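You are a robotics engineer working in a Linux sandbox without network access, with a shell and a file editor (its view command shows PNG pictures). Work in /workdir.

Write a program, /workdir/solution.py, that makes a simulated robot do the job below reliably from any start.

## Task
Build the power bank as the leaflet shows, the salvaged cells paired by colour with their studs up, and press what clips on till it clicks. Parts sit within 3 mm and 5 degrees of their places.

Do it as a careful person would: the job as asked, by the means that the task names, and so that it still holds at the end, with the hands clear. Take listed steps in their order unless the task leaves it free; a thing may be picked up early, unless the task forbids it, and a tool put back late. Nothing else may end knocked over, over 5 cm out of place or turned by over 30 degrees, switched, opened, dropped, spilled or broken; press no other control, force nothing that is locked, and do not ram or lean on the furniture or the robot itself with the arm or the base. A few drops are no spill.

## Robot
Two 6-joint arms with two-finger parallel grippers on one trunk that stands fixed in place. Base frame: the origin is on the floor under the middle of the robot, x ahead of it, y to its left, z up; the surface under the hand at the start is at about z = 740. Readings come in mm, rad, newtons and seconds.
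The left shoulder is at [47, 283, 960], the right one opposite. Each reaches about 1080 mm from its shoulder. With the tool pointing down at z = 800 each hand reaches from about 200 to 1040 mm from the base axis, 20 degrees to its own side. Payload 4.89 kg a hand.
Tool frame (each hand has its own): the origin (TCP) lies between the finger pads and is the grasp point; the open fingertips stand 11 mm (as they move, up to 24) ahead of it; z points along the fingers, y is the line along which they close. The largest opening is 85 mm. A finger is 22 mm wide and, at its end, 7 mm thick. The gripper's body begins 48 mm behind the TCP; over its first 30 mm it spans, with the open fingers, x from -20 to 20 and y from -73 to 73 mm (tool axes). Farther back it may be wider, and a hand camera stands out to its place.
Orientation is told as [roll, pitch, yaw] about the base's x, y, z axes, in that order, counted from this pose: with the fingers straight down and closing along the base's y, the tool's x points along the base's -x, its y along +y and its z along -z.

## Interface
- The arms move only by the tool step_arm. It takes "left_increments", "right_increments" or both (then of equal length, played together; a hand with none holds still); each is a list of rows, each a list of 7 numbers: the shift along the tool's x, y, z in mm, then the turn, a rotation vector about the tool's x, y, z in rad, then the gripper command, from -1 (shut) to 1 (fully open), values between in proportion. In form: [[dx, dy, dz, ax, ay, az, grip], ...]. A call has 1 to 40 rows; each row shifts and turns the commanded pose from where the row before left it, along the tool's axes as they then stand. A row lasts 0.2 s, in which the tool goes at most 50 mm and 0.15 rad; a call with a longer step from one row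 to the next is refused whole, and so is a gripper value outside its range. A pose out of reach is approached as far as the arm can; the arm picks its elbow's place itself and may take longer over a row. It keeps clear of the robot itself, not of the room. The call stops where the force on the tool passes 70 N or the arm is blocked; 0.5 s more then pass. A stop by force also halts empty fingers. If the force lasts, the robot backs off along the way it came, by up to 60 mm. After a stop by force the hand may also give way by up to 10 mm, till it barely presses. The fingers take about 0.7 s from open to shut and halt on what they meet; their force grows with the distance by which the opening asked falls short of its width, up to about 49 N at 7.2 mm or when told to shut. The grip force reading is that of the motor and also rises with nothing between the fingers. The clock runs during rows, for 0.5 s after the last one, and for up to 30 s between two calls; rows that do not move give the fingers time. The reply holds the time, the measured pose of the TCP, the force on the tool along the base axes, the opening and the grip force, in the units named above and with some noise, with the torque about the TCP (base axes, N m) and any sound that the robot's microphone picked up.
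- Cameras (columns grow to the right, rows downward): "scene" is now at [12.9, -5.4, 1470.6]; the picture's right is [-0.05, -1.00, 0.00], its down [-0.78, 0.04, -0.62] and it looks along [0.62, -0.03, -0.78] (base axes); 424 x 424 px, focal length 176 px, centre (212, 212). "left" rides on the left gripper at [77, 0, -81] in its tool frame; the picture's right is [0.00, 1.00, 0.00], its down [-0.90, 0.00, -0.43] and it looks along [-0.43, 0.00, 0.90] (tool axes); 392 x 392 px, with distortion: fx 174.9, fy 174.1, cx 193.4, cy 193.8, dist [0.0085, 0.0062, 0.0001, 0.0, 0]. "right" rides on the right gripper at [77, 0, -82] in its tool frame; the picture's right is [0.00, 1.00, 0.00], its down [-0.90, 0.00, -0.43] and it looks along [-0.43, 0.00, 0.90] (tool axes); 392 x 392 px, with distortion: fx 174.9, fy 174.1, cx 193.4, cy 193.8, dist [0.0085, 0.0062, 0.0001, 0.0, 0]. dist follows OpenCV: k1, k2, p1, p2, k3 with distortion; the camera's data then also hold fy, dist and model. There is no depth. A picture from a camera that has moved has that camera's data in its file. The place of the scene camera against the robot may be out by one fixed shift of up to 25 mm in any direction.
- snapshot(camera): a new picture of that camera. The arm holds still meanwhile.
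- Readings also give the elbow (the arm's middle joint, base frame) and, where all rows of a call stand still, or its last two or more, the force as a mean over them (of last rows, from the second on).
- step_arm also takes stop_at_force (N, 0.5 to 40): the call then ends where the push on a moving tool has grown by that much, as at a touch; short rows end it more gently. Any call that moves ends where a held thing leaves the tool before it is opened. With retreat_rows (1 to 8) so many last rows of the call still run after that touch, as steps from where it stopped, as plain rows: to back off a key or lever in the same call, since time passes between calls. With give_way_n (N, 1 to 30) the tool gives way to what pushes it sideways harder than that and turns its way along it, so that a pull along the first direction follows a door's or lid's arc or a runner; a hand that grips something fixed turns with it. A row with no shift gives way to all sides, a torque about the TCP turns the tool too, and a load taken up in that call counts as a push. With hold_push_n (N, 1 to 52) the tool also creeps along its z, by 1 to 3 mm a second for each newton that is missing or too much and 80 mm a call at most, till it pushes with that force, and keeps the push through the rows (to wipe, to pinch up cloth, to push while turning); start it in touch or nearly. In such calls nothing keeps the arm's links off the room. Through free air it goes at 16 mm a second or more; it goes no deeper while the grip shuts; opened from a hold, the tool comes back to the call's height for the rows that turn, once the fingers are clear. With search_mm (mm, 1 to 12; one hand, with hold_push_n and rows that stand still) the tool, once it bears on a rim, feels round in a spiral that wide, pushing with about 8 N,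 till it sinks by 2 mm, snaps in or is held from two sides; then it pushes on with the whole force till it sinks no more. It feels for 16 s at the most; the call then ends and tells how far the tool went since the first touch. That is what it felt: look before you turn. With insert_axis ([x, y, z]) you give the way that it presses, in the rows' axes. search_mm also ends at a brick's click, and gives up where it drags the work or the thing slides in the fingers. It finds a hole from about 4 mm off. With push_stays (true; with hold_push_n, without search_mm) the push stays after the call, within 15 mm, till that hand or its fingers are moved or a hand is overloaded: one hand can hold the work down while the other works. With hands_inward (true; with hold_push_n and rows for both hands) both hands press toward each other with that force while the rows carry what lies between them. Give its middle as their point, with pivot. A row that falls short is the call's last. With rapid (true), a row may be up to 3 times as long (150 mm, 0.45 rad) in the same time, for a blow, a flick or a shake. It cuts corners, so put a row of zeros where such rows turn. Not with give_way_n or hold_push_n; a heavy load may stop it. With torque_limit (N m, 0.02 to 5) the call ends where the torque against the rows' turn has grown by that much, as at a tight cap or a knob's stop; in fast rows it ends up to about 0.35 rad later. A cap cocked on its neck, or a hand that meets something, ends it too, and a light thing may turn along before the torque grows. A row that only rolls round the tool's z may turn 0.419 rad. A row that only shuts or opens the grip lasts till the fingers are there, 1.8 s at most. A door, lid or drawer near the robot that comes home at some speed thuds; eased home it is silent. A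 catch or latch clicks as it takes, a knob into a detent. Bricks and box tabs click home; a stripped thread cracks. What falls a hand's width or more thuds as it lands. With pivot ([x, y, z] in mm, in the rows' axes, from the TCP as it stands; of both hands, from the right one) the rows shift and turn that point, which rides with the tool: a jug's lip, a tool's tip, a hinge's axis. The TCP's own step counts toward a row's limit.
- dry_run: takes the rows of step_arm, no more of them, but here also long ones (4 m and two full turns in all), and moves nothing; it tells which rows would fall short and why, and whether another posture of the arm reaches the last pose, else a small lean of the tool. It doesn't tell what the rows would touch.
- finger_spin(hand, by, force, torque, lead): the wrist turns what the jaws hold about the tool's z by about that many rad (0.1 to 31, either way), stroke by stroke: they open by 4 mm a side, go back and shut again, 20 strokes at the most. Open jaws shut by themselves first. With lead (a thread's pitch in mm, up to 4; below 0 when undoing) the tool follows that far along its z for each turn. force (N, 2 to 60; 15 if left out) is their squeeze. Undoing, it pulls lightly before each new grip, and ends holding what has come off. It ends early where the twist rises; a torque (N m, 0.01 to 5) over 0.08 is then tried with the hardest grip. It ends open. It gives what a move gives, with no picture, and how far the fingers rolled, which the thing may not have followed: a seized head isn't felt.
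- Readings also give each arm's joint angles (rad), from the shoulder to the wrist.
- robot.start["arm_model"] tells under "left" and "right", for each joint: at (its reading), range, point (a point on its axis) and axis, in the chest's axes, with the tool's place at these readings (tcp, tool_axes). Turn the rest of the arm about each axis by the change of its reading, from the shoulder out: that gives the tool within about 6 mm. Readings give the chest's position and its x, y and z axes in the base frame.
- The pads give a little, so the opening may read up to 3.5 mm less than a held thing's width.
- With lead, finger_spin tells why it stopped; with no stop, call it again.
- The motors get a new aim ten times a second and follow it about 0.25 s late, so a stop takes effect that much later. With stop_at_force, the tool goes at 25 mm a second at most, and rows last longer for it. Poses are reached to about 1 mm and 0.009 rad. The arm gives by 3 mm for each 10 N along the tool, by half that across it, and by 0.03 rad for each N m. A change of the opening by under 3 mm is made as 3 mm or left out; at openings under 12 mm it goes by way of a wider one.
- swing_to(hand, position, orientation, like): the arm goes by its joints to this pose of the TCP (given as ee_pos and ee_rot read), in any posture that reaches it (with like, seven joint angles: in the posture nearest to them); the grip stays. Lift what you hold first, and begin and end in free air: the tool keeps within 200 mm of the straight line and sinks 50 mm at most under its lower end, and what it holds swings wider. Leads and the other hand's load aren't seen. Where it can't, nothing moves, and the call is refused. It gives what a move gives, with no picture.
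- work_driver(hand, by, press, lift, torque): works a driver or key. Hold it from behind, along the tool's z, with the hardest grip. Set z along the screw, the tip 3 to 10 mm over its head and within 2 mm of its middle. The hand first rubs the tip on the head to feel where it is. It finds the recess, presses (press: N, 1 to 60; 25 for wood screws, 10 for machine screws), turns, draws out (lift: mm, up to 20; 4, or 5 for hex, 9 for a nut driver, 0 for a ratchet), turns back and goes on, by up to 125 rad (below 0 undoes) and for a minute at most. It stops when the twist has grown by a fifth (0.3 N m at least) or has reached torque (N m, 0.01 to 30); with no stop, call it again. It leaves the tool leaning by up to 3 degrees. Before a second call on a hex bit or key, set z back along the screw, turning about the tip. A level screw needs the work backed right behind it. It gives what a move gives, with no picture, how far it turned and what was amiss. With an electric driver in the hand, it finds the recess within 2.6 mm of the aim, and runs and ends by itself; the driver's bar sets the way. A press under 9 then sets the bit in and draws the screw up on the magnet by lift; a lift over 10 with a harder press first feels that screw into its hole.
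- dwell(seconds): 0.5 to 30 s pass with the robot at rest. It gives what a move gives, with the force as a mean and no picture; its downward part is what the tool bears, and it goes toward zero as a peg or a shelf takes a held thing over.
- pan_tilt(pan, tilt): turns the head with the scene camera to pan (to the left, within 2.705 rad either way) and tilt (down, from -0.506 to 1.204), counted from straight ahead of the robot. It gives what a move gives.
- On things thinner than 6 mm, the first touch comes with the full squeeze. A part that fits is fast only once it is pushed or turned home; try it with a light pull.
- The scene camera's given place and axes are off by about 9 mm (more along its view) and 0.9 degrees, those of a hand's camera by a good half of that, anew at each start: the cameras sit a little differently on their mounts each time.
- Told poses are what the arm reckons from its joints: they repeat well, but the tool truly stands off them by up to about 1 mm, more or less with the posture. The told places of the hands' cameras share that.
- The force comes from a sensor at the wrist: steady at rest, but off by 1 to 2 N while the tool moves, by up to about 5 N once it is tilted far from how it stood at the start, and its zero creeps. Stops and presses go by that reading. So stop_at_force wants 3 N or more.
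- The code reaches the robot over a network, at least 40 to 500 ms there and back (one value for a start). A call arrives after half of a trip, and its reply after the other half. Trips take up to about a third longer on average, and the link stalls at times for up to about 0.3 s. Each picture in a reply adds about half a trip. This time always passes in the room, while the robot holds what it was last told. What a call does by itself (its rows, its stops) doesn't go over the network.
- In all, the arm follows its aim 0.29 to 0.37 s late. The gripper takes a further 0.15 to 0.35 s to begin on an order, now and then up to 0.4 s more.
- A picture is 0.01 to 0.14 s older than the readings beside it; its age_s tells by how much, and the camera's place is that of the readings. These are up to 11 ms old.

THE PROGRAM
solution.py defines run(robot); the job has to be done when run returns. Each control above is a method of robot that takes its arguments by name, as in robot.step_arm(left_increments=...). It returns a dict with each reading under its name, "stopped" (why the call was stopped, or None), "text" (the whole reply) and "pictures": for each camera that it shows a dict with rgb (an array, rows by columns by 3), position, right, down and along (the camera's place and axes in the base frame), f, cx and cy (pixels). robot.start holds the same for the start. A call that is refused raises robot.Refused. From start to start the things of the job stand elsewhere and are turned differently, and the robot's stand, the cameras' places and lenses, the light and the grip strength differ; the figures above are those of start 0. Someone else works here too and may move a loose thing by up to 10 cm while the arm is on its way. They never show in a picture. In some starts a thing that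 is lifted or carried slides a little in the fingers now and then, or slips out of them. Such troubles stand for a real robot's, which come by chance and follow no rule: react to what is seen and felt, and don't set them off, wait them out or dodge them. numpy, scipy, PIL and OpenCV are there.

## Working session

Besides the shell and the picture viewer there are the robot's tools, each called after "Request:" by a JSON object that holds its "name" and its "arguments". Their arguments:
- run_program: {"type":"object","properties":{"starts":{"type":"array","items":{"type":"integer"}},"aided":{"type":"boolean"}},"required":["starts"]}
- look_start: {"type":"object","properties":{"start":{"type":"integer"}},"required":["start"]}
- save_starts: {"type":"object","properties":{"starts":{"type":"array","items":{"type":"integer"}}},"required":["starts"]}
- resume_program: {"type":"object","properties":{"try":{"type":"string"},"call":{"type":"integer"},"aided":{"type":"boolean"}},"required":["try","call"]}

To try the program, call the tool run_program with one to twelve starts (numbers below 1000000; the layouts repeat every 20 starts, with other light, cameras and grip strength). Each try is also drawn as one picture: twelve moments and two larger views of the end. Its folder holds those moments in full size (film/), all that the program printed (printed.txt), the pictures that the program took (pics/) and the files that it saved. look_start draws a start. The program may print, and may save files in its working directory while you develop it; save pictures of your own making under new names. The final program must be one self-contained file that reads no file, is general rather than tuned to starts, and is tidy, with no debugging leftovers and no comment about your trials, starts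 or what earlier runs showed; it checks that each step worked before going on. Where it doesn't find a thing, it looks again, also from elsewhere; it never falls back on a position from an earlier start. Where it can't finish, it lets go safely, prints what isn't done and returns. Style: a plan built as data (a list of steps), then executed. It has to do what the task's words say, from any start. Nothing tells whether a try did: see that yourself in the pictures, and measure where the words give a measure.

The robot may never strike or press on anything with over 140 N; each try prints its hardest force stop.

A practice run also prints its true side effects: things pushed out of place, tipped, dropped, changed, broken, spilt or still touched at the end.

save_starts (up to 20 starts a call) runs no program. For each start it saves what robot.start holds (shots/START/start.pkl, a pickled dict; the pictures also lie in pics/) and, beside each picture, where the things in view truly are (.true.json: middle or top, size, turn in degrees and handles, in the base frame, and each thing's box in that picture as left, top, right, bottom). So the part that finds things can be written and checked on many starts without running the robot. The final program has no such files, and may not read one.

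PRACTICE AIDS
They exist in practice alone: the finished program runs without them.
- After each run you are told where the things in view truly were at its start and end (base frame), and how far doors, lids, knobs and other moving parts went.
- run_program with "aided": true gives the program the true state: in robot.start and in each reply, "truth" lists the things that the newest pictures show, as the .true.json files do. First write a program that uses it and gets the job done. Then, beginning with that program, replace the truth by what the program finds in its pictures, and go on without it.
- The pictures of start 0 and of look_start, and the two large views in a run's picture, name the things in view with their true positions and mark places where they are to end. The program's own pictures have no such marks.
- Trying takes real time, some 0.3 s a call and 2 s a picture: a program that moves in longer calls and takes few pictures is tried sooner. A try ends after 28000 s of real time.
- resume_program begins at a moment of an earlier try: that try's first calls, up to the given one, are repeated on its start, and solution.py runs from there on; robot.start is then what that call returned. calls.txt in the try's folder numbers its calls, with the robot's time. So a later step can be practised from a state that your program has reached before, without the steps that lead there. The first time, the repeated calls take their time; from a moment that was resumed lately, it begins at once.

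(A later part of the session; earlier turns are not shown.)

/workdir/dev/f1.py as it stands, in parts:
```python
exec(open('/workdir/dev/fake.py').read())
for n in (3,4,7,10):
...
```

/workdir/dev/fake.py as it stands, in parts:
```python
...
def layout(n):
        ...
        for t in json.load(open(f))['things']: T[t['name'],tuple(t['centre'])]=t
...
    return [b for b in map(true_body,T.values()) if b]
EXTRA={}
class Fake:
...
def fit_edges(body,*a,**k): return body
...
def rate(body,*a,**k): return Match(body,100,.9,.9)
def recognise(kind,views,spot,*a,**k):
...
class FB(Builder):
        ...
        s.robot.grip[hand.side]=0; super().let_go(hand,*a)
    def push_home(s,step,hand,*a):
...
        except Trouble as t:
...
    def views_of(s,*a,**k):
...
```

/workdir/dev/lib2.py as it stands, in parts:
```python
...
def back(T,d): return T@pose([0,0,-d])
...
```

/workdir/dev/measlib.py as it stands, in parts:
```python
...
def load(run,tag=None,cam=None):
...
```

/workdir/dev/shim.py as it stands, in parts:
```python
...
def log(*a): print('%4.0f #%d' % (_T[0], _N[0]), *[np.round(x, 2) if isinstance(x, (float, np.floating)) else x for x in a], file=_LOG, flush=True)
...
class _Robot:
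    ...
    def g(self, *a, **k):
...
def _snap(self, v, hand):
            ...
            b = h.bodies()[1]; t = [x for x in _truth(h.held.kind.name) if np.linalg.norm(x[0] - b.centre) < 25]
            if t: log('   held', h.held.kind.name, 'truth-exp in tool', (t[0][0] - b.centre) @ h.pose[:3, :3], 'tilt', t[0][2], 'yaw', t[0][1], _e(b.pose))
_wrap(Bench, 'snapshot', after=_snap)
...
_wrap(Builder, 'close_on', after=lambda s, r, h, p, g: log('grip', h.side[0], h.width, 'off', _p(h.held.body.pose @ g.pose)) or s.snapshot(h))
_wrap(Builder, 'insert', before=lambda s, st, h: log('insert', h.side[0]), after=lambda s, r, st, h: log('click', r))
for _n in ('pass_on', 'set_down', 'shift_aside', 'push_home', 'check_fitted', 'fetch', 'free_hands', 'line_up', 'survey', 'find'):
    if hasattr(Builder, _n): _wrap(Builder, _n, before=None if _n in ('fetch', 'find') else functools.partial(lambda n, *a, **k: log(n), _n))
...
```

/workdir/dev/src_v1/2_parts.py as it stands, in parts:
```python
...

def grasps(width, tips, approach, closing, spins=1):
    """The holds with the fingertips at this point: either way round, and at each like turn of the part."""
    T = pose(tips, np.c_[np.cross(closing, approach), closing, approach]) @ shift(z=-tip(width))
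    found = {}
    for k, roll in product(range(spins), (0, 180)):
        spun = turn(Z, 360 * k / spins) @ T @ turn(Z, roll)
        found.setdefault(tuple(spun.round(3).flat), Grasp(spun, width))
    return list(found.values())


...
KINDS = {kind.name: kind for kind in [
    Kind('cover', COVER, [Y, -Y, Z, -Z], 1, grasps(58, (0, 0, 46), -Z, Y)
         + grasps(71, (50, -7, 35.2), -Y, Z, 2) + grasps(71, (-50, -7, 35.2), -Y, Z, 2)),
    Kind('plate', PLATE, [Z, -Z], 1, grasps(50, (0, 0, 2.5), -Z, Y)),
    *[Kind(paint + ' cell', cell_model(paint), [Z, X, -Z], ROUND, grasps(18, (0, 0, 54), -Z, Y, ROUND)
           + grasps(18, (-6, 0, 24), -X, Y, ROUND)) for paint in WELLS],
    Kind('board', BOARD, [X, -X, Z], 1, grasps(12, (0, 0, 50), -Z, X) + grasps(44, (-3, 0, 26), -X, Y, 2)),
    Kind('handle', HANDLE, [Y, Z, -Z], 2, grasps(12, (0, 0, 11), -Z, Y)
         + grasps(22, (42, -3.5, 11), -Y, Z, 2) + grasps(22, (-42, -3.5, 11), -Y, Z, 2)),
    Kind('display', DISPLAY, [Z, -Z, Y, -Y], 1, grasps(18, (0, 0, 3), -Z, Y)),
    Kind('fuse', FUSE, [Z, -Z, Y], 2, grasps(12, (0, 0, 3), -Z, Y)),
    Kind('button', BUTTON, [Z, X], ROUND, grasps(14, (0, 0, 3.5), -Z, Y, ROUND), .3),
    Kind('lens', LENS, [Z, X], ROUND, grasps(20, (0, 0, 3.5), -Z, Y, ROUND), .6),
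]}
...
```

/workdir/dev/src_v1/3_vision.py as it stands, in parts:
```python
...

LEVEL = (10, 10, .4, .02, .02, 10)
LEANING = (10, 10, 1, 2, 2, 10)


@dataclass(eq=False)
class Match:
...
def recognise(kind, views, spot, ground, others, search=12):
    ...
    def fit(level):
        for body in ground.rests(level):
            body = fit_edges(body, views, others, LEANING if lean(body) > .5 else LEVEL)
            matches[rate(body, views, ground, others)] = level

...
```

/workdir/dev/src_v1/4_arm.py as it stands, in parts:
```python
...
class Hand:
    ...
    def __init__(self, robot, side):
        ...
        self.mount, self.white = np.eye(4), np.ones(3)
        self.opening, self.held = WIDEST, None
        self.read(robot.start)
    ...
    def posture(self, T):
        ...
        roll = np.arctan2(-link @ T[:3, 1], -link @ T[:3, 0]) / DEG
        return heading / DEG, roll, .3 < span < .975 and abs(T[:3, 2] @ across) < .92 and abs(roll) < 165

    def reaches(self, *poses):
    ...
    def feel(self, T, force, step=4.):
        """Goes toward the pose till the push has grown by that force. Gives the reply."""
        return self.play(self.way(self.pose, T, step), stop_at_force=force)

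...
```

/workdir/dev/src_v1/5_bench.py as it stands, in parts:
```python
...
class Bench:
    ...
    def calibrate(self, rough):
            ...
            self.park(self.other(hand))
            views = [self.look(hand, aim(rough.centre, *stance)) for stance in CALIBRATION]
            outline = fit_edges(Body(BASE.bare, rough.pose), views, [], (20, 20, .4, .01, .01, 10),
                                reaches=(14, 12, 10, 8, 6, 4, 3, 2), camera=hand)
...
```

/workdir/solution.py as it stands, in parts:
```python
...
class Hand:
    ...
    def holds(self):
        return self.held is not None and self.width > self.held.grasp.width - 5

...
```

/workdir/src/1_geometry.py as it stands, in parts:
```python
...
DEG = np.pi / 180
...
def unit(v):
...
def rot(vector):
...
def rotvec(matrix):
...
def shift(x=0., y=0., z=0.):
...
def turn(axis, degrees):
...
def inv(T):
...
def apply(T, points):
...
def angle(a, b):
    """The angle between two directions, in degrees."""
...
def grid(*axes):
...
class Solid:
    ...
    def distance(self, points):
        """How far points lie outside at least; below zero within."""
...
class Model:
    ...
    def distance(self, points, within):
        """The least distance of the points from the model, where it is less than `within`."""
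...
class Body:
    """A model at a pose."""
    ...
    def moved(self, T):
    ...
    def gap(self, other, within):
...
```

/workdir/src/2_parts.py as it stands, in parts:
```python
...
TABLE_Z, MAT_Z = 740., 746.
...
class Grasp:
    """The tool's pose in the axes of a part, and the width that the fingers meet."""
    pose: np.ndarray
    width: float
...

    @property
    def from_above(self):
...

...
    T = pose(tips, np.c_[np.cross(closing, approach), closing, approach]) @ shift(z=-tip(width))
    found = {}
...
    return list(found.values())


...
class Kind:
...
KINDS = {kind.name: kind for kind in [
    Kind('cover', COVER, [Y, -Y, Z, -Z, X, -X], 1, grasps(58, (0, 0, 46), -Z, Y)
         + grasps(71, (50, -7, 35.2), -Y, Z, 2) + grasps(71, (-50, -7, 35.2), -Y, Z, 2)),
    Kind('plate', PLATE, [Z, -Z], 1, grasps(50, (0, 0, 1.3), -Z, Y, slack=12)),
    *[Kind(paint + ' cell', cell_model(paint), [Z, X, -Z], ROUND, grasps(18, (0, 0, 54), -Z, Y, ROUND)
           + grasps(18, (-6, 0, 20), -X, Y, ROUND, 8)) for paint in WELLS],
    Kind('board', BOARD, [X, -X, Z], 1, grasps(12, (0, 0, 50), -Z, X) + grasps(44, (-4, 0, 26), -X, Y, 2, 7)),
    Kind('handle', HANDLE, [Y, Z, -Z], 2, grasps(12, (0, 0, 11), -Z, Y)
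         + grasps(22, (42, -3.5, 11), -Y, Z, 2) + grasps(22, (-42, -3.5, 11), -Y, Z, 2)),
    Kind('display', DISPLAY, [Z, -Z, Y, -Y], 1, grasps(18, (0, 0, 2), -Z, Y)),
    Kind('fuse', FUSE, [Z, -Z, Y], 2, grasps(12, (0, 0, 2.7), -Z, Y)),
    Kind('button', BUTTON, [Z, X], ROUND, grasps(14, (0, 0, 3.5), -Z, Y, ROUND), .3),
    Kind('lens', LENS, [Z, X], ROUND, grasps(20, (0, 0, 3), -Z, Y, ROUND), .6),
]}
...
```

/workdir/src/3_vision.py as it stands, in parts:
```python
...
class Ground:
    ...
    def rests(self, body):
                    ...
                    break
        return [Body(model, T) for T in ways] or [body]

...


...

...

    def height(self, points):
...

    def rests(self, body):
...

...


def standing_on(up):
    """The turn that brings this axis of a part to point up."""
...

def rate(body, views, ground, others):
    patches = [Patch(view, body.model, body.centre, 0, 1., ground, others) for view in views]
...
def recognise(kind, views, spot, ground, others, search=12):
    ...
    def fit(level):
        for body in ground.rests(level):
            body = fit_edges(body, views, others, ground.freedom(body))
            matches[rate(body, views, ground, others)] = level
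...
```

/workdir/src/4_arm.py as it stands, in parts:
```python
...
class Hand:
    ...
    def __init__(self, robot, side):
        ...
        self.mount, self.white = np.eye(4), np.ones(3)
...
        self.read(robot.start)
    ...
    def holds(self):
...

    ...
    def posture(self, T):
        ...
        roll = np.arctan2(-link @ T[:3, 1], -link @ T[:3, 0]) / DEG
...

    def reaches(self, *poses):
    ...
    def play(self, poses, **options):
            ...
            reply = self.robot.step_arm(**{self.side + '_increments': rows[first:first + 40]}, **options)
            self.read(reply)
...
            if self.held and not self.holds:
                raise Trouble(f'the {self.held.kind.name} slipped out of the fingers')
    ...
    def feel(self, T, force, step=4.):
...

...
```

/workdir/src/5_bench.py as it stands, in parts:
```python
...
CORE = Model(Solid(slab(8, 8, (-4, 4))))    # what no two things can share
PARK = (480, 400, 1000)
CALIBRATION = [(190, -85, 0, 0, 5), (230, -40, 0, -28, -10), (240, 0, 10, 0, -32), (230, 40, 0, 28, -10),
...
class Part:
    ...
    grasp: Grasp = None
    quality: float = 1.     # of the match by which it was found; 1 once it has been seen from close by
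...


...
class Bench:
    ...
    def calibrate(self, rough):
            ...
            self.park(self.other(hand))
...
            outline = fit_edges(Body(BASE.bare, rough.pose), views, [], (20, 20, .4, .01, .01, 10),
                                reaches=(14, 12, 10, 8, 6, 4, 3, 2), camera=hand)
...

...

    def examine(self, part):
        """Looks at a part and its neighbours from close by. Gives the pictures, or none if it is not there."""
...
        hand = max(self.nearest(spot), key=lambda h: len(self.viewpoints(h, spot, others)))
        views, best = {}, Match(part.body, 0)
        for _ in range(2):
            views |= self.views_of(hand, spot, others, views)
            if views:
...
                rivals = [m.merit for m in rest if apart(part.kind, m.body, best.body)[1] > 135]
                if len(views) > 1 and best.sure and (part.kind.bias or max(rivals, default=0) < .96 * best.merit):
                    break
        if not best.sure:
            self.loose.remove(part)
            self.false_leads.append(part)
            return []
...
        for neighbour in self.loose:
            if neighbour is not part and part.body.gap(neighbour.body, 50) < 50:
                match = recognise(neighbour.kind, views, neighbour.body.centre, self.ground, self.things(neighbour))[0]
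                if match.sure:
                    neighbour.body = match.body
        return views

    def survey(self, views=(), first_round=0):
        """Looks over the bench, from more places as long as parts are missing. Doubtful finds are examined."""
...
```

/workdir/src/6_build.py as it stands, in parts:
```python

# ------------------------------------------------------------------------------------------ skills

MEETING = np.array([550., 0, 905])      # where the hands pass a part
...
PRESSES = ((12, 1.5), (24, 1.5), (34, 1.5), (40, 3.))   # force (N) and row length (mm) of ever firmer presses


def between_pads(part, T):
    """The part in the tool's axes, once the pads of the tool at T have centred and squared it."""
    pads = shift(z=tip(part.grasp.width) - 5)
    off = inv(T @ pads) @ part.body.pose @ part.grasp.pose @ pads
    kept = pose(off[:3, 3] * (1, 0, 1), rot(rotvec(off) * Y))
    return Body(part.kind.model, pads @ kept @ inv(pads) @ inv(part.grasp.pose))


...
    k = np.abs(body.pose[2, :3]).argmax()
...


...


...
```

View /workdir/v/a.png

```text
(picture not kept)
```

```bash
cd /workdir
python3 - <<'EOF'
import re
def sub(path, old, new, count=1):
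    s = open(path).read()
    assert s.count(old) >= 1, (path, old)
    open(path, 'w').write(s.replace(old, new, count))

# ---------------- parts
P='src/2_parts.py'
sub(P, '''    pose: np.ndarray
    width: float

''', '''    pose: np.ndarray
    width: float
    cost: float = 0.

''')
sub(P, '''def grasps(width, tips, approach, closing, spins=1):
    """The holds with the fingertips at this point: either way round, and at each like turn of the part."""
    T = pose(tips, np.c_[np.cross(closing, approach), closing, approach]) @ shift(z=-tip(width))
    found = {}
    for k, roll in product(range(spins), (0, 180)):
        spun = turn(Z, 360 * k / spins) @ T @ turn(Z, roll)
        found.setdefault(tuple(spun.round(3).flat), Grasp(spun, width))
    return list(found.values())
''', '''def grasps(width, tips, approach, closing, spins=1, slack=0):
    """The holds with the fingertips at this point or `slack` beside it: either way round, and at each like turn."""
    T = pose(tips, np.c_[np.cross(closing, approach), closing, approach]) @ shift(z=-tip(width))
    found = {}
    for k, roll, aside in product(range(spins), (0, 180), (0, slack, -slack)):
        spun = turn(Z, 360 * k / spins) @ T @ turn(Z, roll) @ shift(aside)
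        found.setdefault(tuple(spun.round(3).flat), Grasp(spun, width, abs(aside) / 3))
    return list(found.values())
''')
sub(P, "Kind('plate', PLATE, [Z, -Z], 1, grasps(50, (0, 0, 2.5), -Z, Y))", "Kind('plate', PLATE, [Z, -Z], 1, grasps(50, (0, 0, 1.3), -Z, Y, slack=12))")
sub(P, "grasps(44, (-3, 0, 26), -X, Y, 2)", "grasps(44, (-4, 0, 26), -X, Y, 2, 7)")
sub(P, "grasps(18, (-6, 0, 24), -X, Y, ROUND)", "grasps(18, (-6, 0, 20), -X, Y, ROUND, 8)")
sub(P, "grasps(18, (0, 0, 3), -Z, Y)", "grasps(18, (0, 0, 2), -Z, Y)")
sub(P, "grasps(12, (0, 0, 3), -Z, Y)", "grasps(12, (0, 0, 2.7), -Z, Y)")
sub(P, "grasps(20, (0, 0, 3.5), -Z, Y, ROUND)", "grasps(20, (0, 0, 3), -Z, Y, ROUND)")
sub(P, "Kind('cover', COVER, [Y, -Y, Z, -Z], 1,", "Kind('cover', COVER, [Y, -Y, Z, -Z, X, -X], 1,")

# ---------------- vision
V='src/3_vision.py'
sub(V, '''def standing_on(up):''', '''class Shelf(Ground):
    """The top of the work, for a part that has come to lie there."""

    def __init__(self, origin, level):
        super().__init__(origin)
        self.level = level

    def height(self, points):
        return np.full(np.shape(points)[:-1], self.level)

    def rests(self, body):
        return [body]

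    def freedom(self, body):
        return 10, 10, 2, 4, 4, 10


def standing_on(up):''')
sub(V, '''        return [Body(model, T) for T in ways] or [body]
''', '''        return [Body(model, T) for T in ways] or [body]

    def freedom(self, body):
        """How far a resting body may be shifted and turned to suit the pictures."""
        return (10, 10, 1, 2, 2, 10) if lean(body) > .5 else (10, 10, .4, .02, .02, 10)
''')
sub(V, '''LEVEL = (10, 10, .4, .02, .02, 10)
LEANING = (10, 10, 1, 2, 2, 10)


''', '')
sub(V, "LEANING if lean(body) > .5 else LEVEL)", "ground.freedom(body))")

# ---------------- arm
A='src/4_arm.py'
sub(A, "self.opening, self.held = WIDEST, None", "self.opening, self.held, self.clicks = WIDEST, None, 0")
sub(A, "return self.held is not None and self.width > self.held.grasp.width - 5", "return self.held is not None and self.width > max(self.opening + 1.2, self.held.grasp.width - 5)")
sub(A, """            self.read(reply)
""", """            self.read(reply)
            self.clicks += any(sound in reply['text'] for sound in ('snap', 'click'))
""")
sub(A, """        return heading / DEG, roll, .3 < span < .975 and abs(T[:3, 2] @ across) < .92 and abs(roll) < 165
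""", """        clear = (self.shoulder + wrist - self.wrist[0] * link)[2] > MAT_Z + 120
        return heading / DEG, roll, clear and .3 < span < .975 and abs(T[:3, 2] @ across) < .92 and abs(roll) < 165
""")
sub(A, '''        """Goes toward the pose till the push has grown by that force. Gives the reply."""
        return self.play(self.way(self.pose, T, step), stop_at_force=force)''', '''        """Goes toward the pose till the push has grown by that force. Tells whether it did."""
        return bool(self.play(self.way(self.pose, T, step), stop_at_force=force)['stopped'])''')

# ---------------- bench
B='src/5_bench.py'
sub(B, """seen from close by
""", """seen from close by
    doubt: float = 12.      # how far off it may lie
""")
sub(B, """            views = [self.look(hand, aim(rough.centre, *stance)) for stance in CALIBRATION]
""", """            stances = [[aim(rough.centre, distance, yaw - hand.sign * more, *rest) for more in range(0, 91, 15)]
                       for distance, yaw, *rest in CALIBRATION]
            views = [self.look(hand, T) for ways in stances for T in [T for T in ways if hand.reaches(T)][:1]]
""")
s=open(B).read()
i,j=s.index("    def examine("), s.index("    def survey(")
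s=s[:i]+'''    def ground_of(self, body):
        """What the body lies on."""
        if body.bottom < MAT_Z + 2.9 or self.work.model.distance(apply(inv(self.base), [body.centre * (1, 1, 0) + MAT_Z * Z]), 1) > 0:
            return self.ground
        return Shelf(self.ground.origin, body.bottom)

    def examine(self, part):
        """Looks at a part and its neighbours from close by. Gives the pictures, or none if it is not there."""
        spot, others, ground = part.body.centre, self.things(part), self.ground_of(part.body)
        hand = max(self.nearest(spot), key=lambda h: len(self.viewpoints(h, spot, others)))
        views, best = {}, Match(part.body, 0)
        for _ in range(2):
            views |= self.views_of(hand, spot, others, views)
            if views:
                best, *rest = recognise(part.kind, list(views.values()), spot, ground, others, part.doubt)
                rivals = [m.merit for m in rest if apart(part.kind, m.body, best.body)[1] > 135]
                if len(views) > 1 and best.sure and (part.kind.bias or max(rivals, default=0) < .96 * best.merit):
                    break
        if not best.sure:
            self.loose.remove(part)
            self.false_leads.append(part)
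            return []
        part.body, part.quality, part.doubt, views = best.body, 1., 12., list(views.values())
        for neighbour in self.loose:
            if neighbour is not part and part.body.gap(neighbour.body, 50) < 50:
                match = recognise(neighbour.kind, views, neighbour.body.centre, self.ground, self.things(neighbour))[0]
                if match.sure:
                    neighbour.body = match.body
        return views

'''+s[j:]
open(B,'w').write(s)

# ---------------- build
open('src/6_build.py','w').write('''

# ------------------------------------------------------------------------------------------ skills

MEETING = np.array([550., 0, 905])      # where the hands pass a part
SQUEEZE = 3.                            # how far under a part's width the fingers are set to carry it
ROLL = (65, 45)                         # the hand's lean in taking a part that is to be turned over, and in leaving it
ASIDE = 1.2 * np.array([(0, 0), (0, 1), (0, -1), (1, 0), (-1, 0), (0, 0), (1, 1), (-1, -1), (1, -1), (-1, 1)])
PRESSES = ((12, 1.5), (24, 1.5), (34, 1.5), (40, 3.))   # force (N) and row length (mm) of ever firmer presses


def between_pads(part, T):
    """The part in the tool's axes, once the pads of the tool at T have centred and squared it."""
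    pads = shift(z=tip(part.grasp.width) - 5)
    off = inv(T @ pads) @ part.body.pose @ part.grasp.pose @ pads
    kept = pose(off[:3, 3] * (1, 0, 1), rot(rotvec(off) * Y))
    return Body(part.kind.model, pads @ kept @ inv(pads) @ inv(part.grasp.pose))


def uppermost(body):
    """The axis of the body that points most nearly up, in its own axes."""
    k = np.abs(body.pose[2, :3]).argmax()
    return np.eye(3)[k] * np.sign(body.pose[2, k])


def levelled(body):
    """The orientation in which the body lies flat on the side that is lowest now."""
    up = body.pose[:3, :3] @ uppermost(body)
    return turn(unit(np.cross(up, Z)), angle(up, Z)) @ pose(rotation=body.pose[:3, :3])


def improvised(part, pitches):
    """Holds on a part as it lies, by any two sides that are square to the pads, with the hand leaning so much."""
    model, up, found = part.kind.model, uppermost(part.body), []
    for yaw, pitch in product(range(0, 360, 30 if part.kind.spins == ROUND and up[2] else 90), pitches):
        frame = pose(model.centre) @ inv(standing_on(up)) @ turn(Z, yaw)
        length, _, height = np.abs(apply(inv(frame), model.corners)).max(0)
        deepest = max(height - 14, 1.3 - height + 11 * abs(np.sin(pitch * DEG)))
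        places = [length - min(length + 7, 16)] if pitch > 45 else [0, .5 * length, -.5 * length, length, -length]
        for along, lift in product(places, (0, 1.5, 3)):
            tips = frame @ tool((along, 0, deepest + lift), 0, pitch)
            x, y, z = apply(inv(tips), model.skin).T
            inner, outer = y[(abs(x) < 8) & (z < -2.5)], y[(abs(x) < 13) & (z < 2)]
            if len(inner) and np.ptp(outer) < min(np.ptp(inner) + .6, WIDEST - 6):
                middle, width = (inner.min() + inner.max()) / 2, np.ptp(inner)
                cost = lift + abs(pitch) / 10 + abs(along) / 5 + width / 20
                found.append(Grasp(tips @ shift(y=middle, z=-tip(width)), width, cost))
    return found


class Builder(Bench):
    """Picks, passes, fits and checks parts."""

    # ---- planning

    def clearance(self, hand, T, opening, obstacles, back=(0, 8, 16, 30, 45)):
        """The room that the open hand has on its way in to T."""
        if not hand.reaches(T, T @ shift(z=-60)):
            return -9
        return self.room([Body(gripper(round(opening)), T @ shift(z=-b)) for b in back], obstacles, 8)

    def picks(self, part, grasps_, steepest=8, others=None):
        """The ways to take the part as it lies: (hand, grasp, opening), the best first."""
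        found, others = [], self.things(part) if others is None else others
        for grasp, hand in product(grasps_, self.hands):
            T = part.body.pose @ grasp.pose
            if angle(T[:3, 2], -Z) > steepest or self.clearance(hand, T, grasp.width, self.floor(), [0]) < .7:
                continue
            for spare in (14, 8):
                opening = min(WIDEST, grasp.width + spare)
                room = min(self.clearance(hand, T, opening, others), self.clearance(hand, T, grasp.width, others, [0]))
                if room > 1.2:
                    far_side = max(0., -hand.sign * T[1, 3])
                    cost = abs(hand.posture(T)[1]) / 30 + far_side / 20 + (8 - room) + (14 - spare) / 2 + grasp.cost
                    found.append((cost, hand, grasp, opening))
                    break
        return [pick[1:] for pick in sorted(found, key=lambda pick: pick[0])]

    def placings(self, step, hand, held, width):
        """The tool's poses that put the held part home, the easiest first."""
        found, obstacles = [], self.things(*[p for p in self.loose if p.kind is step.kind])
        for k in range(step.kind.spins):
            T = self.base @ pose(step.home) @ turn(Z, 360 * k / step.kind.spins) @ inv(held)
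            room = self.clearance(hand, shift(z=step.slides) @ T, width + 6, obstacles, [0, 20])
            if room > -1 and hand.reaches(shift(z=step.entry + 30) @ T):
                found.append((abs(hand.posture(T)[1]) / 30 - min(room, 3), T))
        return [T for _, T in sorted(found, key=lambda f: f[0])]

    def passes(self, step, giver, held, width):
        """The ways to pass the held part to the other hand for fitting: (the giver's pose, the taker's grasp)."""
        def frame(a, b):
            return np.c_[unit(a + b), unit(a - b), unit(np.cross(a, b))]

        taker, found = self.other(giver), []
        for grasp in step.kind.grasps:
            toward = (held @ grasp.pose)[:3, 2]
            if not grasp.from_above or abs(toward[2]) > .4:
                continue
            rotation = frame(unit((0, -giver.sign, -1)), unit((0, giver.sign, -1))) @ frame(Z, toward).T
            T = pose(MEETING, rotation) @ pose(-apply(held, step.kind.model.centre))
            taking = T @ held @ grasp.pose
            room = self.clearance(taker, taking, grasp.width + 14, [Body(gripper(round(width) + 8), T)])
            if room > 2 and giver.reaches(T, T @ shift(z=-60)) \\
                    and self.placings(step, taker, inv(grasp.pose), grasp.width):
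                found.append((abs(taker.posture(taking)[1]) + abs(giver.posture(T)[1]) - 20 * room, T, grasp))
        return [way[1:] for way in sorted(found, key=lambda way: way[0])]

    def leads_home(self, step, hand, grasp):
        """Whether the part, held like this, can be fitted at once or after passing it on."""
        if grasp.from_above:
            return bool(self.placings(step, hand, inv(grasp.pose), grasp.width))
        return bool(self.passes(step, hand, inv(grasp.pose), grasp.width))

    def free_spots(self, near, radius, but=None):
        """Points on the work board with room around them, the roomiest and nearest first."""
        spots = grid(np.arange(-130, 160, 20), np.arange(-320, 321, 20), [0]) + self.ground.origin
        spots = spots[self.ground.beyond(spots) < -radius - 5]
        room = np.min([np.linalg.norm((spots - spots.clip(*body.bounds))[:, :2], axis=1) - radius
                       + 40 * (body.top < MAT_Z + 15) for body in self.things(but)], axis=0)
        return spots[np.argsort(np.linalg.norm((spots - near)[:, :2], axis=1) / 10 - np.minimum(room, 70))[:40]]

    def layings(self, hand, held, width, near, rotation, but=None):
        """The tool's poses that leave the held body on a free spot in this orientation, at any heading."""
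        obstacles = self.things(but)
        for spot, yaw in product(self.free_spots(near, held.model.radius, but), (0, 45, -45, 90, -90, 135, -135, 180)):
            lying = self.ground.lay(held.model, turn(Z, yaw) @ rotation, spot)
            T = lying.pose @ inv(held.pose)
            T = shift(z=max(0., MAT_Z + .7 - Body(gripper(round(width)), T).bottom)) @ T
            if self.clearance(hand, T, width + 10, obstacles) > 5 and self.room([lying], obstacles, 9) > 8:
                yield T

    # ---- handling

    def close_on(self, hand, part, grasp):
        """Shuts the fingers on the part and checks its width."""
        part.grasp = grasp
        held = between_pads(part, hand.pose)
        hand.grip(grasp.width - SQUEEZE)
        width = hand.width
        if not hand.opening + 1.4 < width < grasp.width + 2.5:
            hand.grip(min(WIDEST, max(width, grasp.width) + 10))
            hand.move(hand.pose @ shift(z=-50), step=15)
            raise Trouble(f'the fingers did not close on the {part.kind.name}')
        hand.held = Part(part.kind, held, grasp)

    def let_go(self, hand, spare, back):
        """Opens the fingers and draws them straight back."""
        hand.held = None
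        hand.grip(min(WIDEST, hand.width + spare))
        hand.move(hand.pose @ shift(z=-back), step=15)

    def pick(self, part, views, hand, grasp, opening):
        self.park(self.other(hand))
        T, ground = part.body.pose @ grasp.pose, self.ground_of(part.body)
        above = T @ shift(z=-max(30, tip(opening) + 15 - apply(inv(grasp.pose), part.kind.model.corners)[:, 2].min()))
        self.travel(hand, above, opening)
        hand.settle(above)
        struck = hand.feel(T, 6)
        view, others = self.snapshot(hand), self.things(part)
        seen = fit_edges(part.body, [view], others, (3, 3, .3, .02, .02, 3))
        if struck or apart(part.kind, seen, part.body)[0] > 3 or not rate(seen, [view], ground, others).sure:
            hand.move(above, step=15)
            raise Trouble(f'the {part.kind.name} is not between the fingers')
        part.body = fit_edges(part.body, views + [view], others, ground.freedom(part.body))
        self.close_on(hand, part, grasp)
        self.loose.remove(part)
        hand.move(shift(z=30) @ hand.pose, step=8)

    def set_down(self, hand, rotation):
        """Leaves the held part on a free spot in this orientation, at any heading."""
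        part = hand.held
        T = next(self.layings(hand, part.body, part.grasp.width, hand.pose[:3, 3], rotation), None)
        if T is None:
            raise Trouble(f'there is no room to lay the {part.kind.name} down')
        self.travel(hand, shift(z=30) @ T)
        hand.feel(shift(z=-1) @ T, 4, step=3)
        left, radius = part.body.moved(T), part.kind.model.radius
        self.loose.append(Part(part.kind, self.ground.lay(left.model, levelled(left), left.centre),
                               doubt=12 + radius * (lean(left) > 5)))
        self.let_go(hand, 10, radius + 30)

    def shift_aside(self, part, views, may_clear=True):
        """Moves a part that leans or is hemmed in to a free spot; or else a neighbour that is in the way."""
        holds = improvised(part, (0, 15, -15, 30, -30))
        for pick in self.picks(part, holds, 45)[:1]:
            rotation = levelled(part.body)
            self.pick(part, views, *pick)
            return self.set_down(pick[0], rotation)
        for other in sorted(self.loose, key=lambda p: p.body.gap(part.body, 99))[:4] if may_clear else []:
            if other is not part and self.picks(part, holds, 45, self.things(part, other)):
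                views = self.examine(other)
                return self.shift_aside(other, views, False) if views else None
        raise Trouble(f'the fingers cannot get at the {part.kind.name}')

    def turn_over(self, part, views):
        """Rolls a part toward standing upright: takes it with the hand leaning one way, leaves it leaning the other."""
        def rolled(grasp):
            across = (part.body.pose @ grasp.pose)[:3, 1]
            ways = [turn(across, degrees) @ pose(rotation=part.body.pose[:3, :3]) for degrees in (90, sum(ROLL))]
            return max(ways, key=lambda rotation: rotation[2, 2])

        holds = [grasp for grasp in improvised(part, ROLL[:1]) if rolled(grasp)[2, 2] > part.body.pose[2, 2] + .9]
        for hand, grasp, opening in self.picks(part, holds, 70):
            held, rotation = Body(part.kind.model, inv(grasp.pose)), rolled(grasp)
            if next(self.layings(hand, held, grasp.width, part.body.centre, rotation, part), None) is not None:
                self.pick(part, views, hand, grasp, opening)
                return self.set_down(hand, rotation)
        self.shift_aside(part, views)

    def pass_on(self, step, giver):
        """Passes the held part to the other hand, which takes it from above. Gives that hand."""
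        taker, held = self.other(giver), giver.held
        ways = self.passes(step, giver, held.body.pose, held.grasp.width)
        if not ways:
            raise Trouble(f'the {step.name} cannot be passed on as it is held')
        T, grasp = ways[0]
        self.travel(giver, T)
        part = Part(held.kind, held.body.moved(giver.pose))
        stances = [part.body.pose @ grasp.pose @ shift(z=-75) @ turn(Z, roll) for roll in (-70, -40, 0, 40, 70)]
        stances = [stance for stance in stances if self.is_free(taker, stance, 10)]
        views = [self.look(taker, stance) for stance in stances[:1] + stances[-1:]]
        part.body = fit_edges(part.body, views, [], (4, 3, 4, 1.5, 6, 1.5), giver.pose[:3, :3], (6, 4, 3, 2, 1.5, 1.5))
        match = rate(part.body, views, self.ground, [])
        if not match.sure or any(rate(body, views, self.ground, []).merit > 1.03 * match.merit
                                 for body in flips(part.kind, part.body)):
            raise Trouble(f'the {step.name} is not held as it should be')
        taking = part.body.pose @ grasp.pose
        self.travel(taker, taking @ shift(z=-50), min(WIDEST, grasp.width + 14))
        taker.settle(taking @ shift(z=-50))
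        if taker.feel(taking, 6):
            taker.move(taking @ shift(z=-60), step=15)
            raise Trouble(f'the fingers struck the {step.name}')
        self.close_on(taker, part, grasp)
        self.let_go(giver, 12, 60)
        self.park(giver)
        return taker

    def fetch(self, step):
        """Gets the part into a hand, held from above. Gives that hand."""
        for _ in range(6):
            part, views = self.find(step.kind)
            within_reach = [g for g in part.kind.grasps if angle((part.body.pose @ g.pose)[:3, 2], -Z) < 50]
            picks = self.picks(part, within_reach) if lean(part.body) < 3 else []
            pick = next((pick for pick in picks if self.leads_home(step, *pick[:2])), None)
            if pick:
                hand, grasp, opening = pick
                fitter = hand if grasp.from_above else self.other(hand)
                if self.seen_by is not fitter:
                    self.locate_work(fitter)
                self.pick(part, views, hand, grasp, opening)
                return hand if grasp.from_above else self.pass_on(step, hand)
            if within_reach or lean(part.body) > 3:
                self.shift_aside(part, views)
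            else:
                self.turn_over(part, views)
        raise Trouble(f'the {step.name} does not lie so that it can be taken')

    # ---- fitting

    def seat_of(self, step):
        return Body(step.kind.model, self.base @ pose(step.home))

    def press(self, hand):
        """Presses ever more firmly till it clicks. Tells whether it did."""
        T, clicks = hand.pose, hand.clicks
        for force, row in PRESSES:
            hand.feel(shift(z=-32) @ T, force, row)
            if hand.clicks > clicks:
                return True
        return False

    def line_up(self, step, hand):
        """Brings the held part over its place and measures both in one picture. Gives the tool's pose at home."""
        held, hover = hand.held, shift(z=step.entry + 8)
        goals = self.placings(step, hand, held.body.pose, held.grasp.width)
        if not goals:
            raise Trouble(f'the {step.name} cannot be fitted as it is held')
        seat = inv(self.base) @ goals[0] @ held.body.pose
        self.travel(hand, hover @ goals[0])
        views, body, axes = [self.snapshot(hand)], hand.bodies()[1], hand.pose[:3, :3]
        firm = fit_edges(body, views, [], (.3, .7, .7, 1, .4, .5), axes)
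        slid = fit_edges(body, views, [], (1.5, .7, 4, 1, 6, .5), axes, (8, 6, 4, 3, 2, 1.5))
        off, turned = apart(step.kind, slid, body)
        has_slid = (off > 2 or turned > 3) and outline_shown(slid, views, []) > outline_shown(firm, views, [])
        held.body = (slid if has_slid else firm).moved(inv(hand.pose))
        others = self.things('work') + hand.bodies()[1:]
        self.base = upright(fit_edges(self.work, views, others, (.7, .7, .1, .02, .02, .4))).pose
        return self.base @ seat @ inv(held.body.pose)

    def lower(self, step, hand, T):
        """Feels the way down to T, more firmly once the part has entered. Tells whether it got there."""
        def height():
            return hand.pose[2, 3] - T[2, 3]

        hand.settle(shift(z=step.entry + 3) @ T)
        hand.feel(shift(z=step.slides or -4) @ T, 5, step=3 if step.entry > 20 else 2)
        if step.slides + 3 < height() < step.entry - 2:
            hand.feel(shift(z=step.slides or -4) @ T, 12, step=2)
        return height() < step.slides + 3.5

    def insert(self, step, hand):
        """Puts the held part into its place, trying a little to each side if need be, presses it and lets go."""
        held, clicks, presses = hand.held, hand.clicks, 0
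        for attempt, aside in enumerate(ASIDE):
            if not aside.any():
                if attempt:
                    self.locate_work(hand)
                T = self.line_up(step, hand)
            if self.lower(step, hand, T @ shift(*aside)) and not step.slides and hand.clicks == clicks:
                hand.grip(0)
                self.press(hand)
                presses += 1
            down = hand.pose[2, 3] - T[2, 3] < step.slides + 3.5
            if hand.clicks > clicks or down and (not step.clicks or presses > 3):
                above = -apply(held.body.pose, held.kind.model.corners)[:, 2].min()
                return self.let_go(hand, 6, max(30, above + tip(held.grasp.width) + 18))
            hand.move(raised(hand.pose, T[2, 3] + step.entry + 4), step=10)
        raise Trouble(f'the {step.name} does not go in')

    def push_home(self, step, hand):
        """Presses on the part's top with the shut fingers till it is down."""
        top, clicks = apply(self.base, step.home) + step.kind.model.high[2] * Z, hand.clicks
        T = tool(top, np.arctan2(hand.pose[1, 1], hand.pose[0, 1]) / DEG - 90) @ shift(z=-tip(0))
        hand.opening = 0
        self.travel(hand, shift(z=step.slides + 8) @ T, 0)
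        hand.feel(shift(z=-6) @ T, 8, step=3)
        if hand.clicks == clicks if step.clicks else hand.pose[2, 3] - T[2, 3] > 1.5:
            self.press(hand)
        down = abs(hand.pose[2, 3] - T[2, 3]) < 2.5
        hand.move(shift(z=30) @ T, step=15)
        if not down:
            raise Trouble(f'the {step.name} does not go down')

    def sits(self, step, hand):
        """Looks whether the part is in its place."""
        self.done.append(step)
        try:
            views = self.locate_work(hand)
        finally:
            self.done.pop()
        due, others = self.seat_of(step), self.things()
        seen = fit_edges(due, views, others, (3, 3, 3, 4, 4, 4), reaches=(4, 3, 2, 1.5))
        off, turned = apart(step.kind, seen, due)
        return off < 2.9 and turned < 5 and rate(seen, views, self.ground, others).quality > .45

    def fit(self, step):
        hand = self.fetch(step)
        clicks = hand.clicks
        self.insert(step, hand)
        if step.slides or step.clicks and hand.clicks == clicks:
            self.push_home(step, hand)
        if not self.sits(step, hand) and hand.clicks == clicks:
            raise Trouble(f'the {step.name} does not sit in its place')
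        if step.clicks and hand.clicks == clicks:
            raise Trouble(f'the {step.name} did not click')
        self.done.append(step)

    # ---- the whole job

    def free_hands(self):
        """Draws the hands up and lays down what they still hold."""
        for hand in self.hands:
            if hand.held and not hand.holds:
                fallen = hand.bodies()[1]
                lying = self.ground.lay(fallen.model, levelled(fallen), fallen.centre)
                self.loose.append(Part(hand.held.kind, lying, doubt=30))
                hand.held = None
            if hand.pose[2, 3] < 900:
                hand.move(shift(z=50) @ hand.pose, step=15)
        for hand in self.hands:
            if hand.held:
                self.park(self.other(hand))
                self.set_down(hand, levelled(hand.bodies()[1]))

    def build(self):
        self.survey(self.find_base())
        for step in PLAN:
            for attempt in range(4):
                try:
                    if attempt:
                        self.seen_by = None
                        self.free_hands()
                    self.fit(step)
                    break
                except Trouble as trouble:
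                    print(f'{step.name}: {trouble}')
            else:
                return


def run(robot):
    builder = Builder(robot)
    for stage in (builder.build, builder.free_hands, *[partial(builder.park, hand) for hand in builder.hands]):
        try:
            stage()
        except (Trouble, robot.Refused) as trouble:
            print(trouble)
    left = [step.name for step in PLAN if step not in builder.done]
    print('Not done: ' + ', '.join(left) if left else 'The power bank is built.')
''')
EOF
python3 - <<'EOF'
s=open('/workdir/dev/fake.py').read()
s=s.replace("def push_home(s,step,hand,*a): super().push_home(step,hand,*a); return True,True","""def push_home(s,step,hand,*a):
        try: super().push_home(step,hand,*a)
        except Trouble as t:
            if 'go down' not in str(t): raise""")
s=s.replace("def rate(body","def outline_shown(*a): return .9\ndef rate(body")
s=s.replace("    return [b for b in map(true_body,T.values()) if b]","""    for t in EXTRA.get(n,[]): T[t[0],t[1]]=dict(name=t[0],centre=list(t[1]),yaw=t[2],tilt=0,foot_top_z=[746,760])
    return [b for b in map(true_body,T.values()) if b]
EXTRA={}""")
open('/workdir/dev/fake.py','w').write(s)
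EOF
cat > fk <<'EOF'
#!/bin/bash
cd /workdir; (python3 dev/fake.py 0 2 4 6 8 10 12 14 16 18 > v/f0.txt 2>&1 & python3 dev/fake.py 1 3 5 7 9 11 13 15 17 19 > v/f1.txt 2>&1; wait); sort -n v/f0.txt v/f1.txt | cut -c1-260
EOF
chmod +x fk; ./fk
```

```text
0 15 calls 262 rows 2252 pics 114 4s 
1 15 calls 292 rows 2447 pics 123 8s shift_aside:fuse | shift_aside:display | shift_aside:lens
2 15 calls 292 rows 2404 pics 123 6s shift_aside:board | shift_aside:fuse | shift_aside:button
3 15 calls 266 rows 2192 pics 113 3s shift_aside:plate
4 15 calls 272 rows 2319 pics 117 3s shift_aside:fuse
5 15 calls 274 rows 2337 pics 117 3s shift_aside:board
6 14 calls 16 rows 112 pics 12 0s FATAL the base is not to be found
7 15 calls 271 rows 2316 pics 116 3s shift_aside:board
8 15 calls 239 rows 1937 pics 103 2s FAIL cover: the left hand finds no clear way
9 15 calls 269 rows 2247 pics 115 3s shift_aside:fuse
10 15 calls 287 rows 2515 pics 122 4s shift_aside:fuse
11 15 calls 278 rows 2336 pics 121 4s shift_aside:board
12 14 calls 16 rows 113 pics 12 0s FATAL the base is not to be found
13 15 calls 278 rows 2332 pics 121 3s shift_aside:board
14 15 calls 272 rows 2298 pics 117 3s shift_aside:board
15 14 calls 545 rows 4058 pics 362 2s FAIL fuse: the fuse is not to be found | FAIL cover: the cover is not to be found | FAIL display: the display is not to be found | FAIL button: the button is not to be found | FAIL lens: the lens is not to be found | FAIL 
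16 15 calls 266 rows 2196 pics 113 3s shift_aside:lens
17 15 calls 266 rows 2246 pics 113 3s shift_aside:cover
18 15 calls 256 rows 2151 pics 110 2s 
19 15 calls 282 rows 2332 pics 120 9s shift_aside:board | shift_aside:display
```

```bash
cd /workdir; cat > dev/ed.py <<'EOF'
def sub(path, old, new, count=1):
    path='/workdir/'+path; s = open(path).read()
    assert s.count(old) >= 1, (path, old)
    open(path, 'w').write(s.replace(old, new, count))
def between(path, a, b, new):
    path='/workdir/'+path; s = open(path).read(); i = s.index(a); j = s.index(b, i) if b else len(s)
    open(path, 'w').write(s[:i] + new + s[j:])
G,P,V,A,B,U=['src/'+f for f in ('1_geometry.py','2_parts.py','3_vision.py','4_arm.py','5_bench.py','6_build.py')]
EOF
python3 - <<'EOF'
exec(open('/workdir/dev/ed.py').read())
sub(U, '''        """Gets the part into a hand, held from above. Gives that hand."""
        for _ in range(6):
            part, views = self.find(step.kind)
''', '''        """Gets the part into a hand, held from above, unless it has come to lie in its place. Gives the hand."""
        for _ in range(6):
            part, views = self.find(step.kind)
            seat = self.seat_of(step)
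            if np.linalg.norm((part.body.centre - seat.centre) / (1.5, 1.5, 4)) < 1 \\
                    and apart(step.kind, part.body, seat)[1] < 4 and not (step.clicks and step is self.pushed):
                self.loose.remove(part)
                return self.nearest(seat.centre)[0]
''')
between(U, "    def fit(self, step):", "    # ---- the whole job", '''    def fit(self, step):
        hand = self.fetch(step)
        clicks, inserted = hand.clicks, bool(hand.held)
        if inserted:
            self.insert(step, hand)
        try:
            if step.slides or not inserted or step.clicks and hand.clicks == clicks:
                self.push_home(step, hand)
            if not self.sits(step, hand) and hand.clicks == clicks:
                raise Trouble(f'the {step.name} does not sit in its place')
            if step.clicks and hand.clicks == clicks:
                raise Trouble(f'the {step.name} did not click')
        except Trouble:
            self.loose.append(Part(step.kind, self.seat_of(step), doubt=20))
            raise
        self.done.append(step)

''')
sub(U, '''        hand.opening = 0
        self.travel(hand, shift(z=step.slides + 8) @ T, 0)
''', '''        self.pushed = step
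        self.park(self.other(hand))
        self.travel(hand, shift(z=step.slides + 8) @ T, 0)
''')
sub(U, '''                fallen = hand.bodies()[1]
                lying = self.ground.lay(fallen.model, levelled(fallen), fallen.centre)
''', '''                fallen, seat = hand.bodies()[1], self.seat_of(PLAN[len(self.done)])
                lying = self.ground.lay(fallen.model, levelled(fallen), fallen.centre)
                if fallen.model is seat.model and np.linalg.norm((fallen.centre - seat.centre)[:2]) < 40:
                    lying = seat
''')
sub(U, '''    """Picks, passes, fits and checks parts."""
''', '''    """Picks, passes, fits and checks parts."""

    pushed = None       # the last step whose part was pressed with the fingertips
''')
sub(B, '''        if body.bottom < MAT_Z + 2.9 or self.work.model.distance(apply(inv(self.base), [body.centre * (1, 1, 0) + MAT_Z * Z]), 1) > 0:
            return self.ground
        return Shelf(self.ground.origin, body.bottom)
''', '''        over_work = (np.abs(apply(inv(self.base), body.centre)) < BASE.high + 5)[:2].all()
        return Shelf(self.ground.origin, body.bottom) if over_work else self.ground
''')
sub('dev/fake.py', "    for t in EXTRA.get(n,[])", """    if not any('bank base' in k[0] for k in T):
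        w=[t for t in T.values() if 'work board' in t['name'] or 'leaflet' in t['name']][0]; c=w['centre']
        T['base',0]=dict(name='power bank base',centre=[c[0]-(110 if 'work' in w['name'] else 269),c[1],757],yaw=-90,tilt=0,foot_top_z=[746,768])
    for t in EXTRA.get(n,[])""")
sub('dev/fake.py', "EXTRA={}", "EXTRA={15:[('red fuse link',(520,30,750),20)]}")
sub('dev/shim.py', "'check_fitted', 'fetch'", "'sits', 'turn_over', 'fetch'")
sub('dev/shim.py', "after=lambda s, r, st, h: log('click', r))", "after=lambda s, r, st, h: log('clicks', h.clicks))\n_wrap(Builder, 'lower', after=lambda s, r, st, h, T: log('lower', r, h.pose[:3, 3] - T[:3, 3]))")
sub('dev/shim.py', "            if t: log('   held'", "            if t: log('   held'")
EOF
TB=1 python3 dev/fake.py 8 6 12 15 2>&1 | grep -vE '^\s+\^' | cut -c1-200 | tail -22
```

```text
    hand = self.fetch(step)
  File "/workdir/src/6_build.py", line 258, in fetch
    return hand if grasp.from_above else self.pass_on(step, hand)
                                         ~~~~~~~~~~~~^^^^^^^^^^^^
  File "/workdir/src/6_build.py", line 219, in pass_on
    self.travel(giver, T)
    ~~~~~~~~~~~^^^^^^^^^^
  File "/workdir/src/5_bench.py", line 85, in travel
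    raise Trouble(f'the {hand.side} hand finds no clear way')
Trouble: the left hand finds no clear way
8 15 calls 239 rows 1937 pics 103 3s FAIL cover: the left hand finds no clear way
Traceback (most recent call last):
  File "/workdir/dev/fake.py", line 83, in <module>
    for n in sys.argv[1:]: play(int(n))
                           ~~~~^^^^^^^^
  File "/workdir/dev/fake.py", line 65, in play
    B=FB(Fake(n)); B.truth=layout(n); EV.clear(); t0=time.time()
                           ~~~~~~^^^
  File "/workdir/dev/fake.py", line 9, in layout
    w=[t for t in T.values() if 'work board' in t['name'] or 'leaflet' in t['name']][0]; c=w['centre']
      ~~~~~~~~~~~~~~~~~~~~~~~~~~~~~~~~~~~~~~~~~~~~~~~~~~~~~~~~~~~~~~~~~~~~~~~~~~~~~~^^^
IndexError: list index out of range
```

```bash
cd /workdir; cat > dev/f2.py <<'EOF'
exec(open('/workdir/dev/fake.py').read())
def travel(s,hand,goal,opening=WIDEST):
    try: Builder.travel(s,hand,goal,opening)
    except Trouble:
        obstacles = s.things() + s.floor() + s.other(hand).bodies(); print(hand.pose[:3,3],hand.posture(hand.pose),goal[:3,3],hand.posture(goal))
        for stops in ([goal],[raised(hand.pose,940),raised(goal,940),goal],[raised(hand.pose, 960), tool((480, hand.sign * 150, 990)), raised(goal, 960), goal]):
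            print([(int(hand.posture(T)[1]),int(hand.reaches(T)),int(s.room(hand.bodies(T),obstacles,20))) for a,b in zip([hand.pose]+stops,stops) for T in hand.way(a,b,45)])
        raise
FB.travel=travel
play(int(sys.argv[1]))
EOF
python3 dev/f2.py 8; python3 -c "
import json,glob
for n in (6,12):
  print(sorted({(t['name'][:14],tuple(t['centre'][:2])) for f in glob.glob('shots/%d/pics/*.true.json'%n) for t in json.load(open(f))['things'] if 'plug' in t['name'] or 'cell' in t['name']}))"
```

```text
[ 509.   -278.    813.77] (np.float64(-47.957650265169704), np.float64(47.95765026516969), np.True_) [600.     6.27 911.27] (np.float64(-11.107484683227057), np.float64(15.517288969955723), np.True_)
[(44, 1, 20), (40, 1, 20), (35, 1, 20), (31, 1, 20), (26, 1, 13), (21, 1, 12), (15, 1, 20)]
[(47, 1, 7), (47, 1, 7), (47, 1, 0), (44, 1, 20), (40, 1, 20), (35, 1, 20), (31, 1, 20), (26, 1, 20), (21, 1, 20), (15, 1, 20), (15, 1, 20)]
[(47, 1, 6), (47, 1, 6), (47, 1, 5), (47, 1, -1), (46, 1, 20), (43, 1, 20), (41, 1, 20), (39, 1, 20), (36, 1, 20), (33, 1, 20), (29, 1, 20), (25, 1, 20), (21, 1, 20), (17, 1, 20), (15, 1, 20), (14, 1, 20), (14, 1, 20), (13, 1, 20), (14, 1, 20), (15, 1, 20), (15, 1, 20), (15, 1, 20)]
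8 15 calls 239 rows 1937 pics 103 3s FAIL cover: the left hand finds no clear way
[('black barrel p', (458.0, -506.0)), ('black barrel p', (458.0, -454.0)), ('blue round cel', (648.0, 174.0)), ('blue round cel', (740.0, 266.0)), ('green round ce', (576.0, 280.0)), ('green round ce', (709.0, 206.0)), ('pink round cel', (600.0, 160.0)), ('pink round cel', (656.0, 366.0))]
[('black barrel p', (458.0, -456.0)), ('black barrel p', (458.0, -404.0)), ('blue round cel', (598.0, 225.0)), ('blue round cel', (683.0, 344.0)), ('green round ce', (583.0, 336.0)), ('green round ce', (641.0, 224.0)), ('pink round cel', (559.0, 260.0)), ('pink round cel', (601.0, 387.0))]
```

```bash
cd /workdir; python3 - <<'EOF'
exec(open('/workdir/dev/ed.py').read())
sub(B, "PARK = (480, 400, 1000)", "PARK = (430, 480, 1020)")
between('dev/fake.py', "    if not any('bank base'", "    for t in EXTRA", "")
sub('dev/fake.py', "EXTRA={15:", "EXTRA={6:[('power bank base',(649,50,757),-90)],12:[('power bank base',(649,100,757),-90)],15:")
EOF
./fk; ./mk dev
```

```text
0 15 calls 262 rows 2272 pics 114 3s 
1 15 calls 292 rows 2466 pics 123 9s shift_aside:fuse | shift_aside:display | shift_aside:lens
2 15 calls 292 rows 2436 pics 123 7s shift_aside:board | shift_aside:fuse | shift_aside:button
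3 15 calls 266 rows 2235 pics 113 4s shift_aside:plate
4 15 calls 272 rows 2352 pics 117 4s shift_aside:fuse
5 15 calls 274 rows 2392 pics 117 5s shift_aside:board
6 15 calls 262 rows 2262 pics 114 4s 
7 15 calls 271 rows 2338 pics 116 4s shift_aside:board
8 15 calls 253 rows 2085 pics 108 3s 
9 15 calls 269 rows 2269 pics 115 4s shift_aside:fuse
10 15 calls 287 rows 2565 pics 122 5s shift_aside:fuse
11 15 calls 278 rows 2372 pics 121 5s shift_aside:board
12 15 calls 261 rows 2294 pics 113 3s 
13 15 calls 278 rows 2390 pics 121 4s shift_aside:board
14 15 calls 272 rows 2333 pics 117 4s shift_aside:board
15 15 calls 262 rows 2229 pics 114 3s 
16 15 calls 266 rows 2227 pics 113 3s shift_aside:lens
17 15 calls 266 rows 2269 pics 113 3s shift_aside:cover
18 15 calls 256 rows 2188 pics 110 3s 
19 15 calls 282 rows 2371 pics 120 9s shift_aside:board | shift_aside:display
1679 solution.py
```

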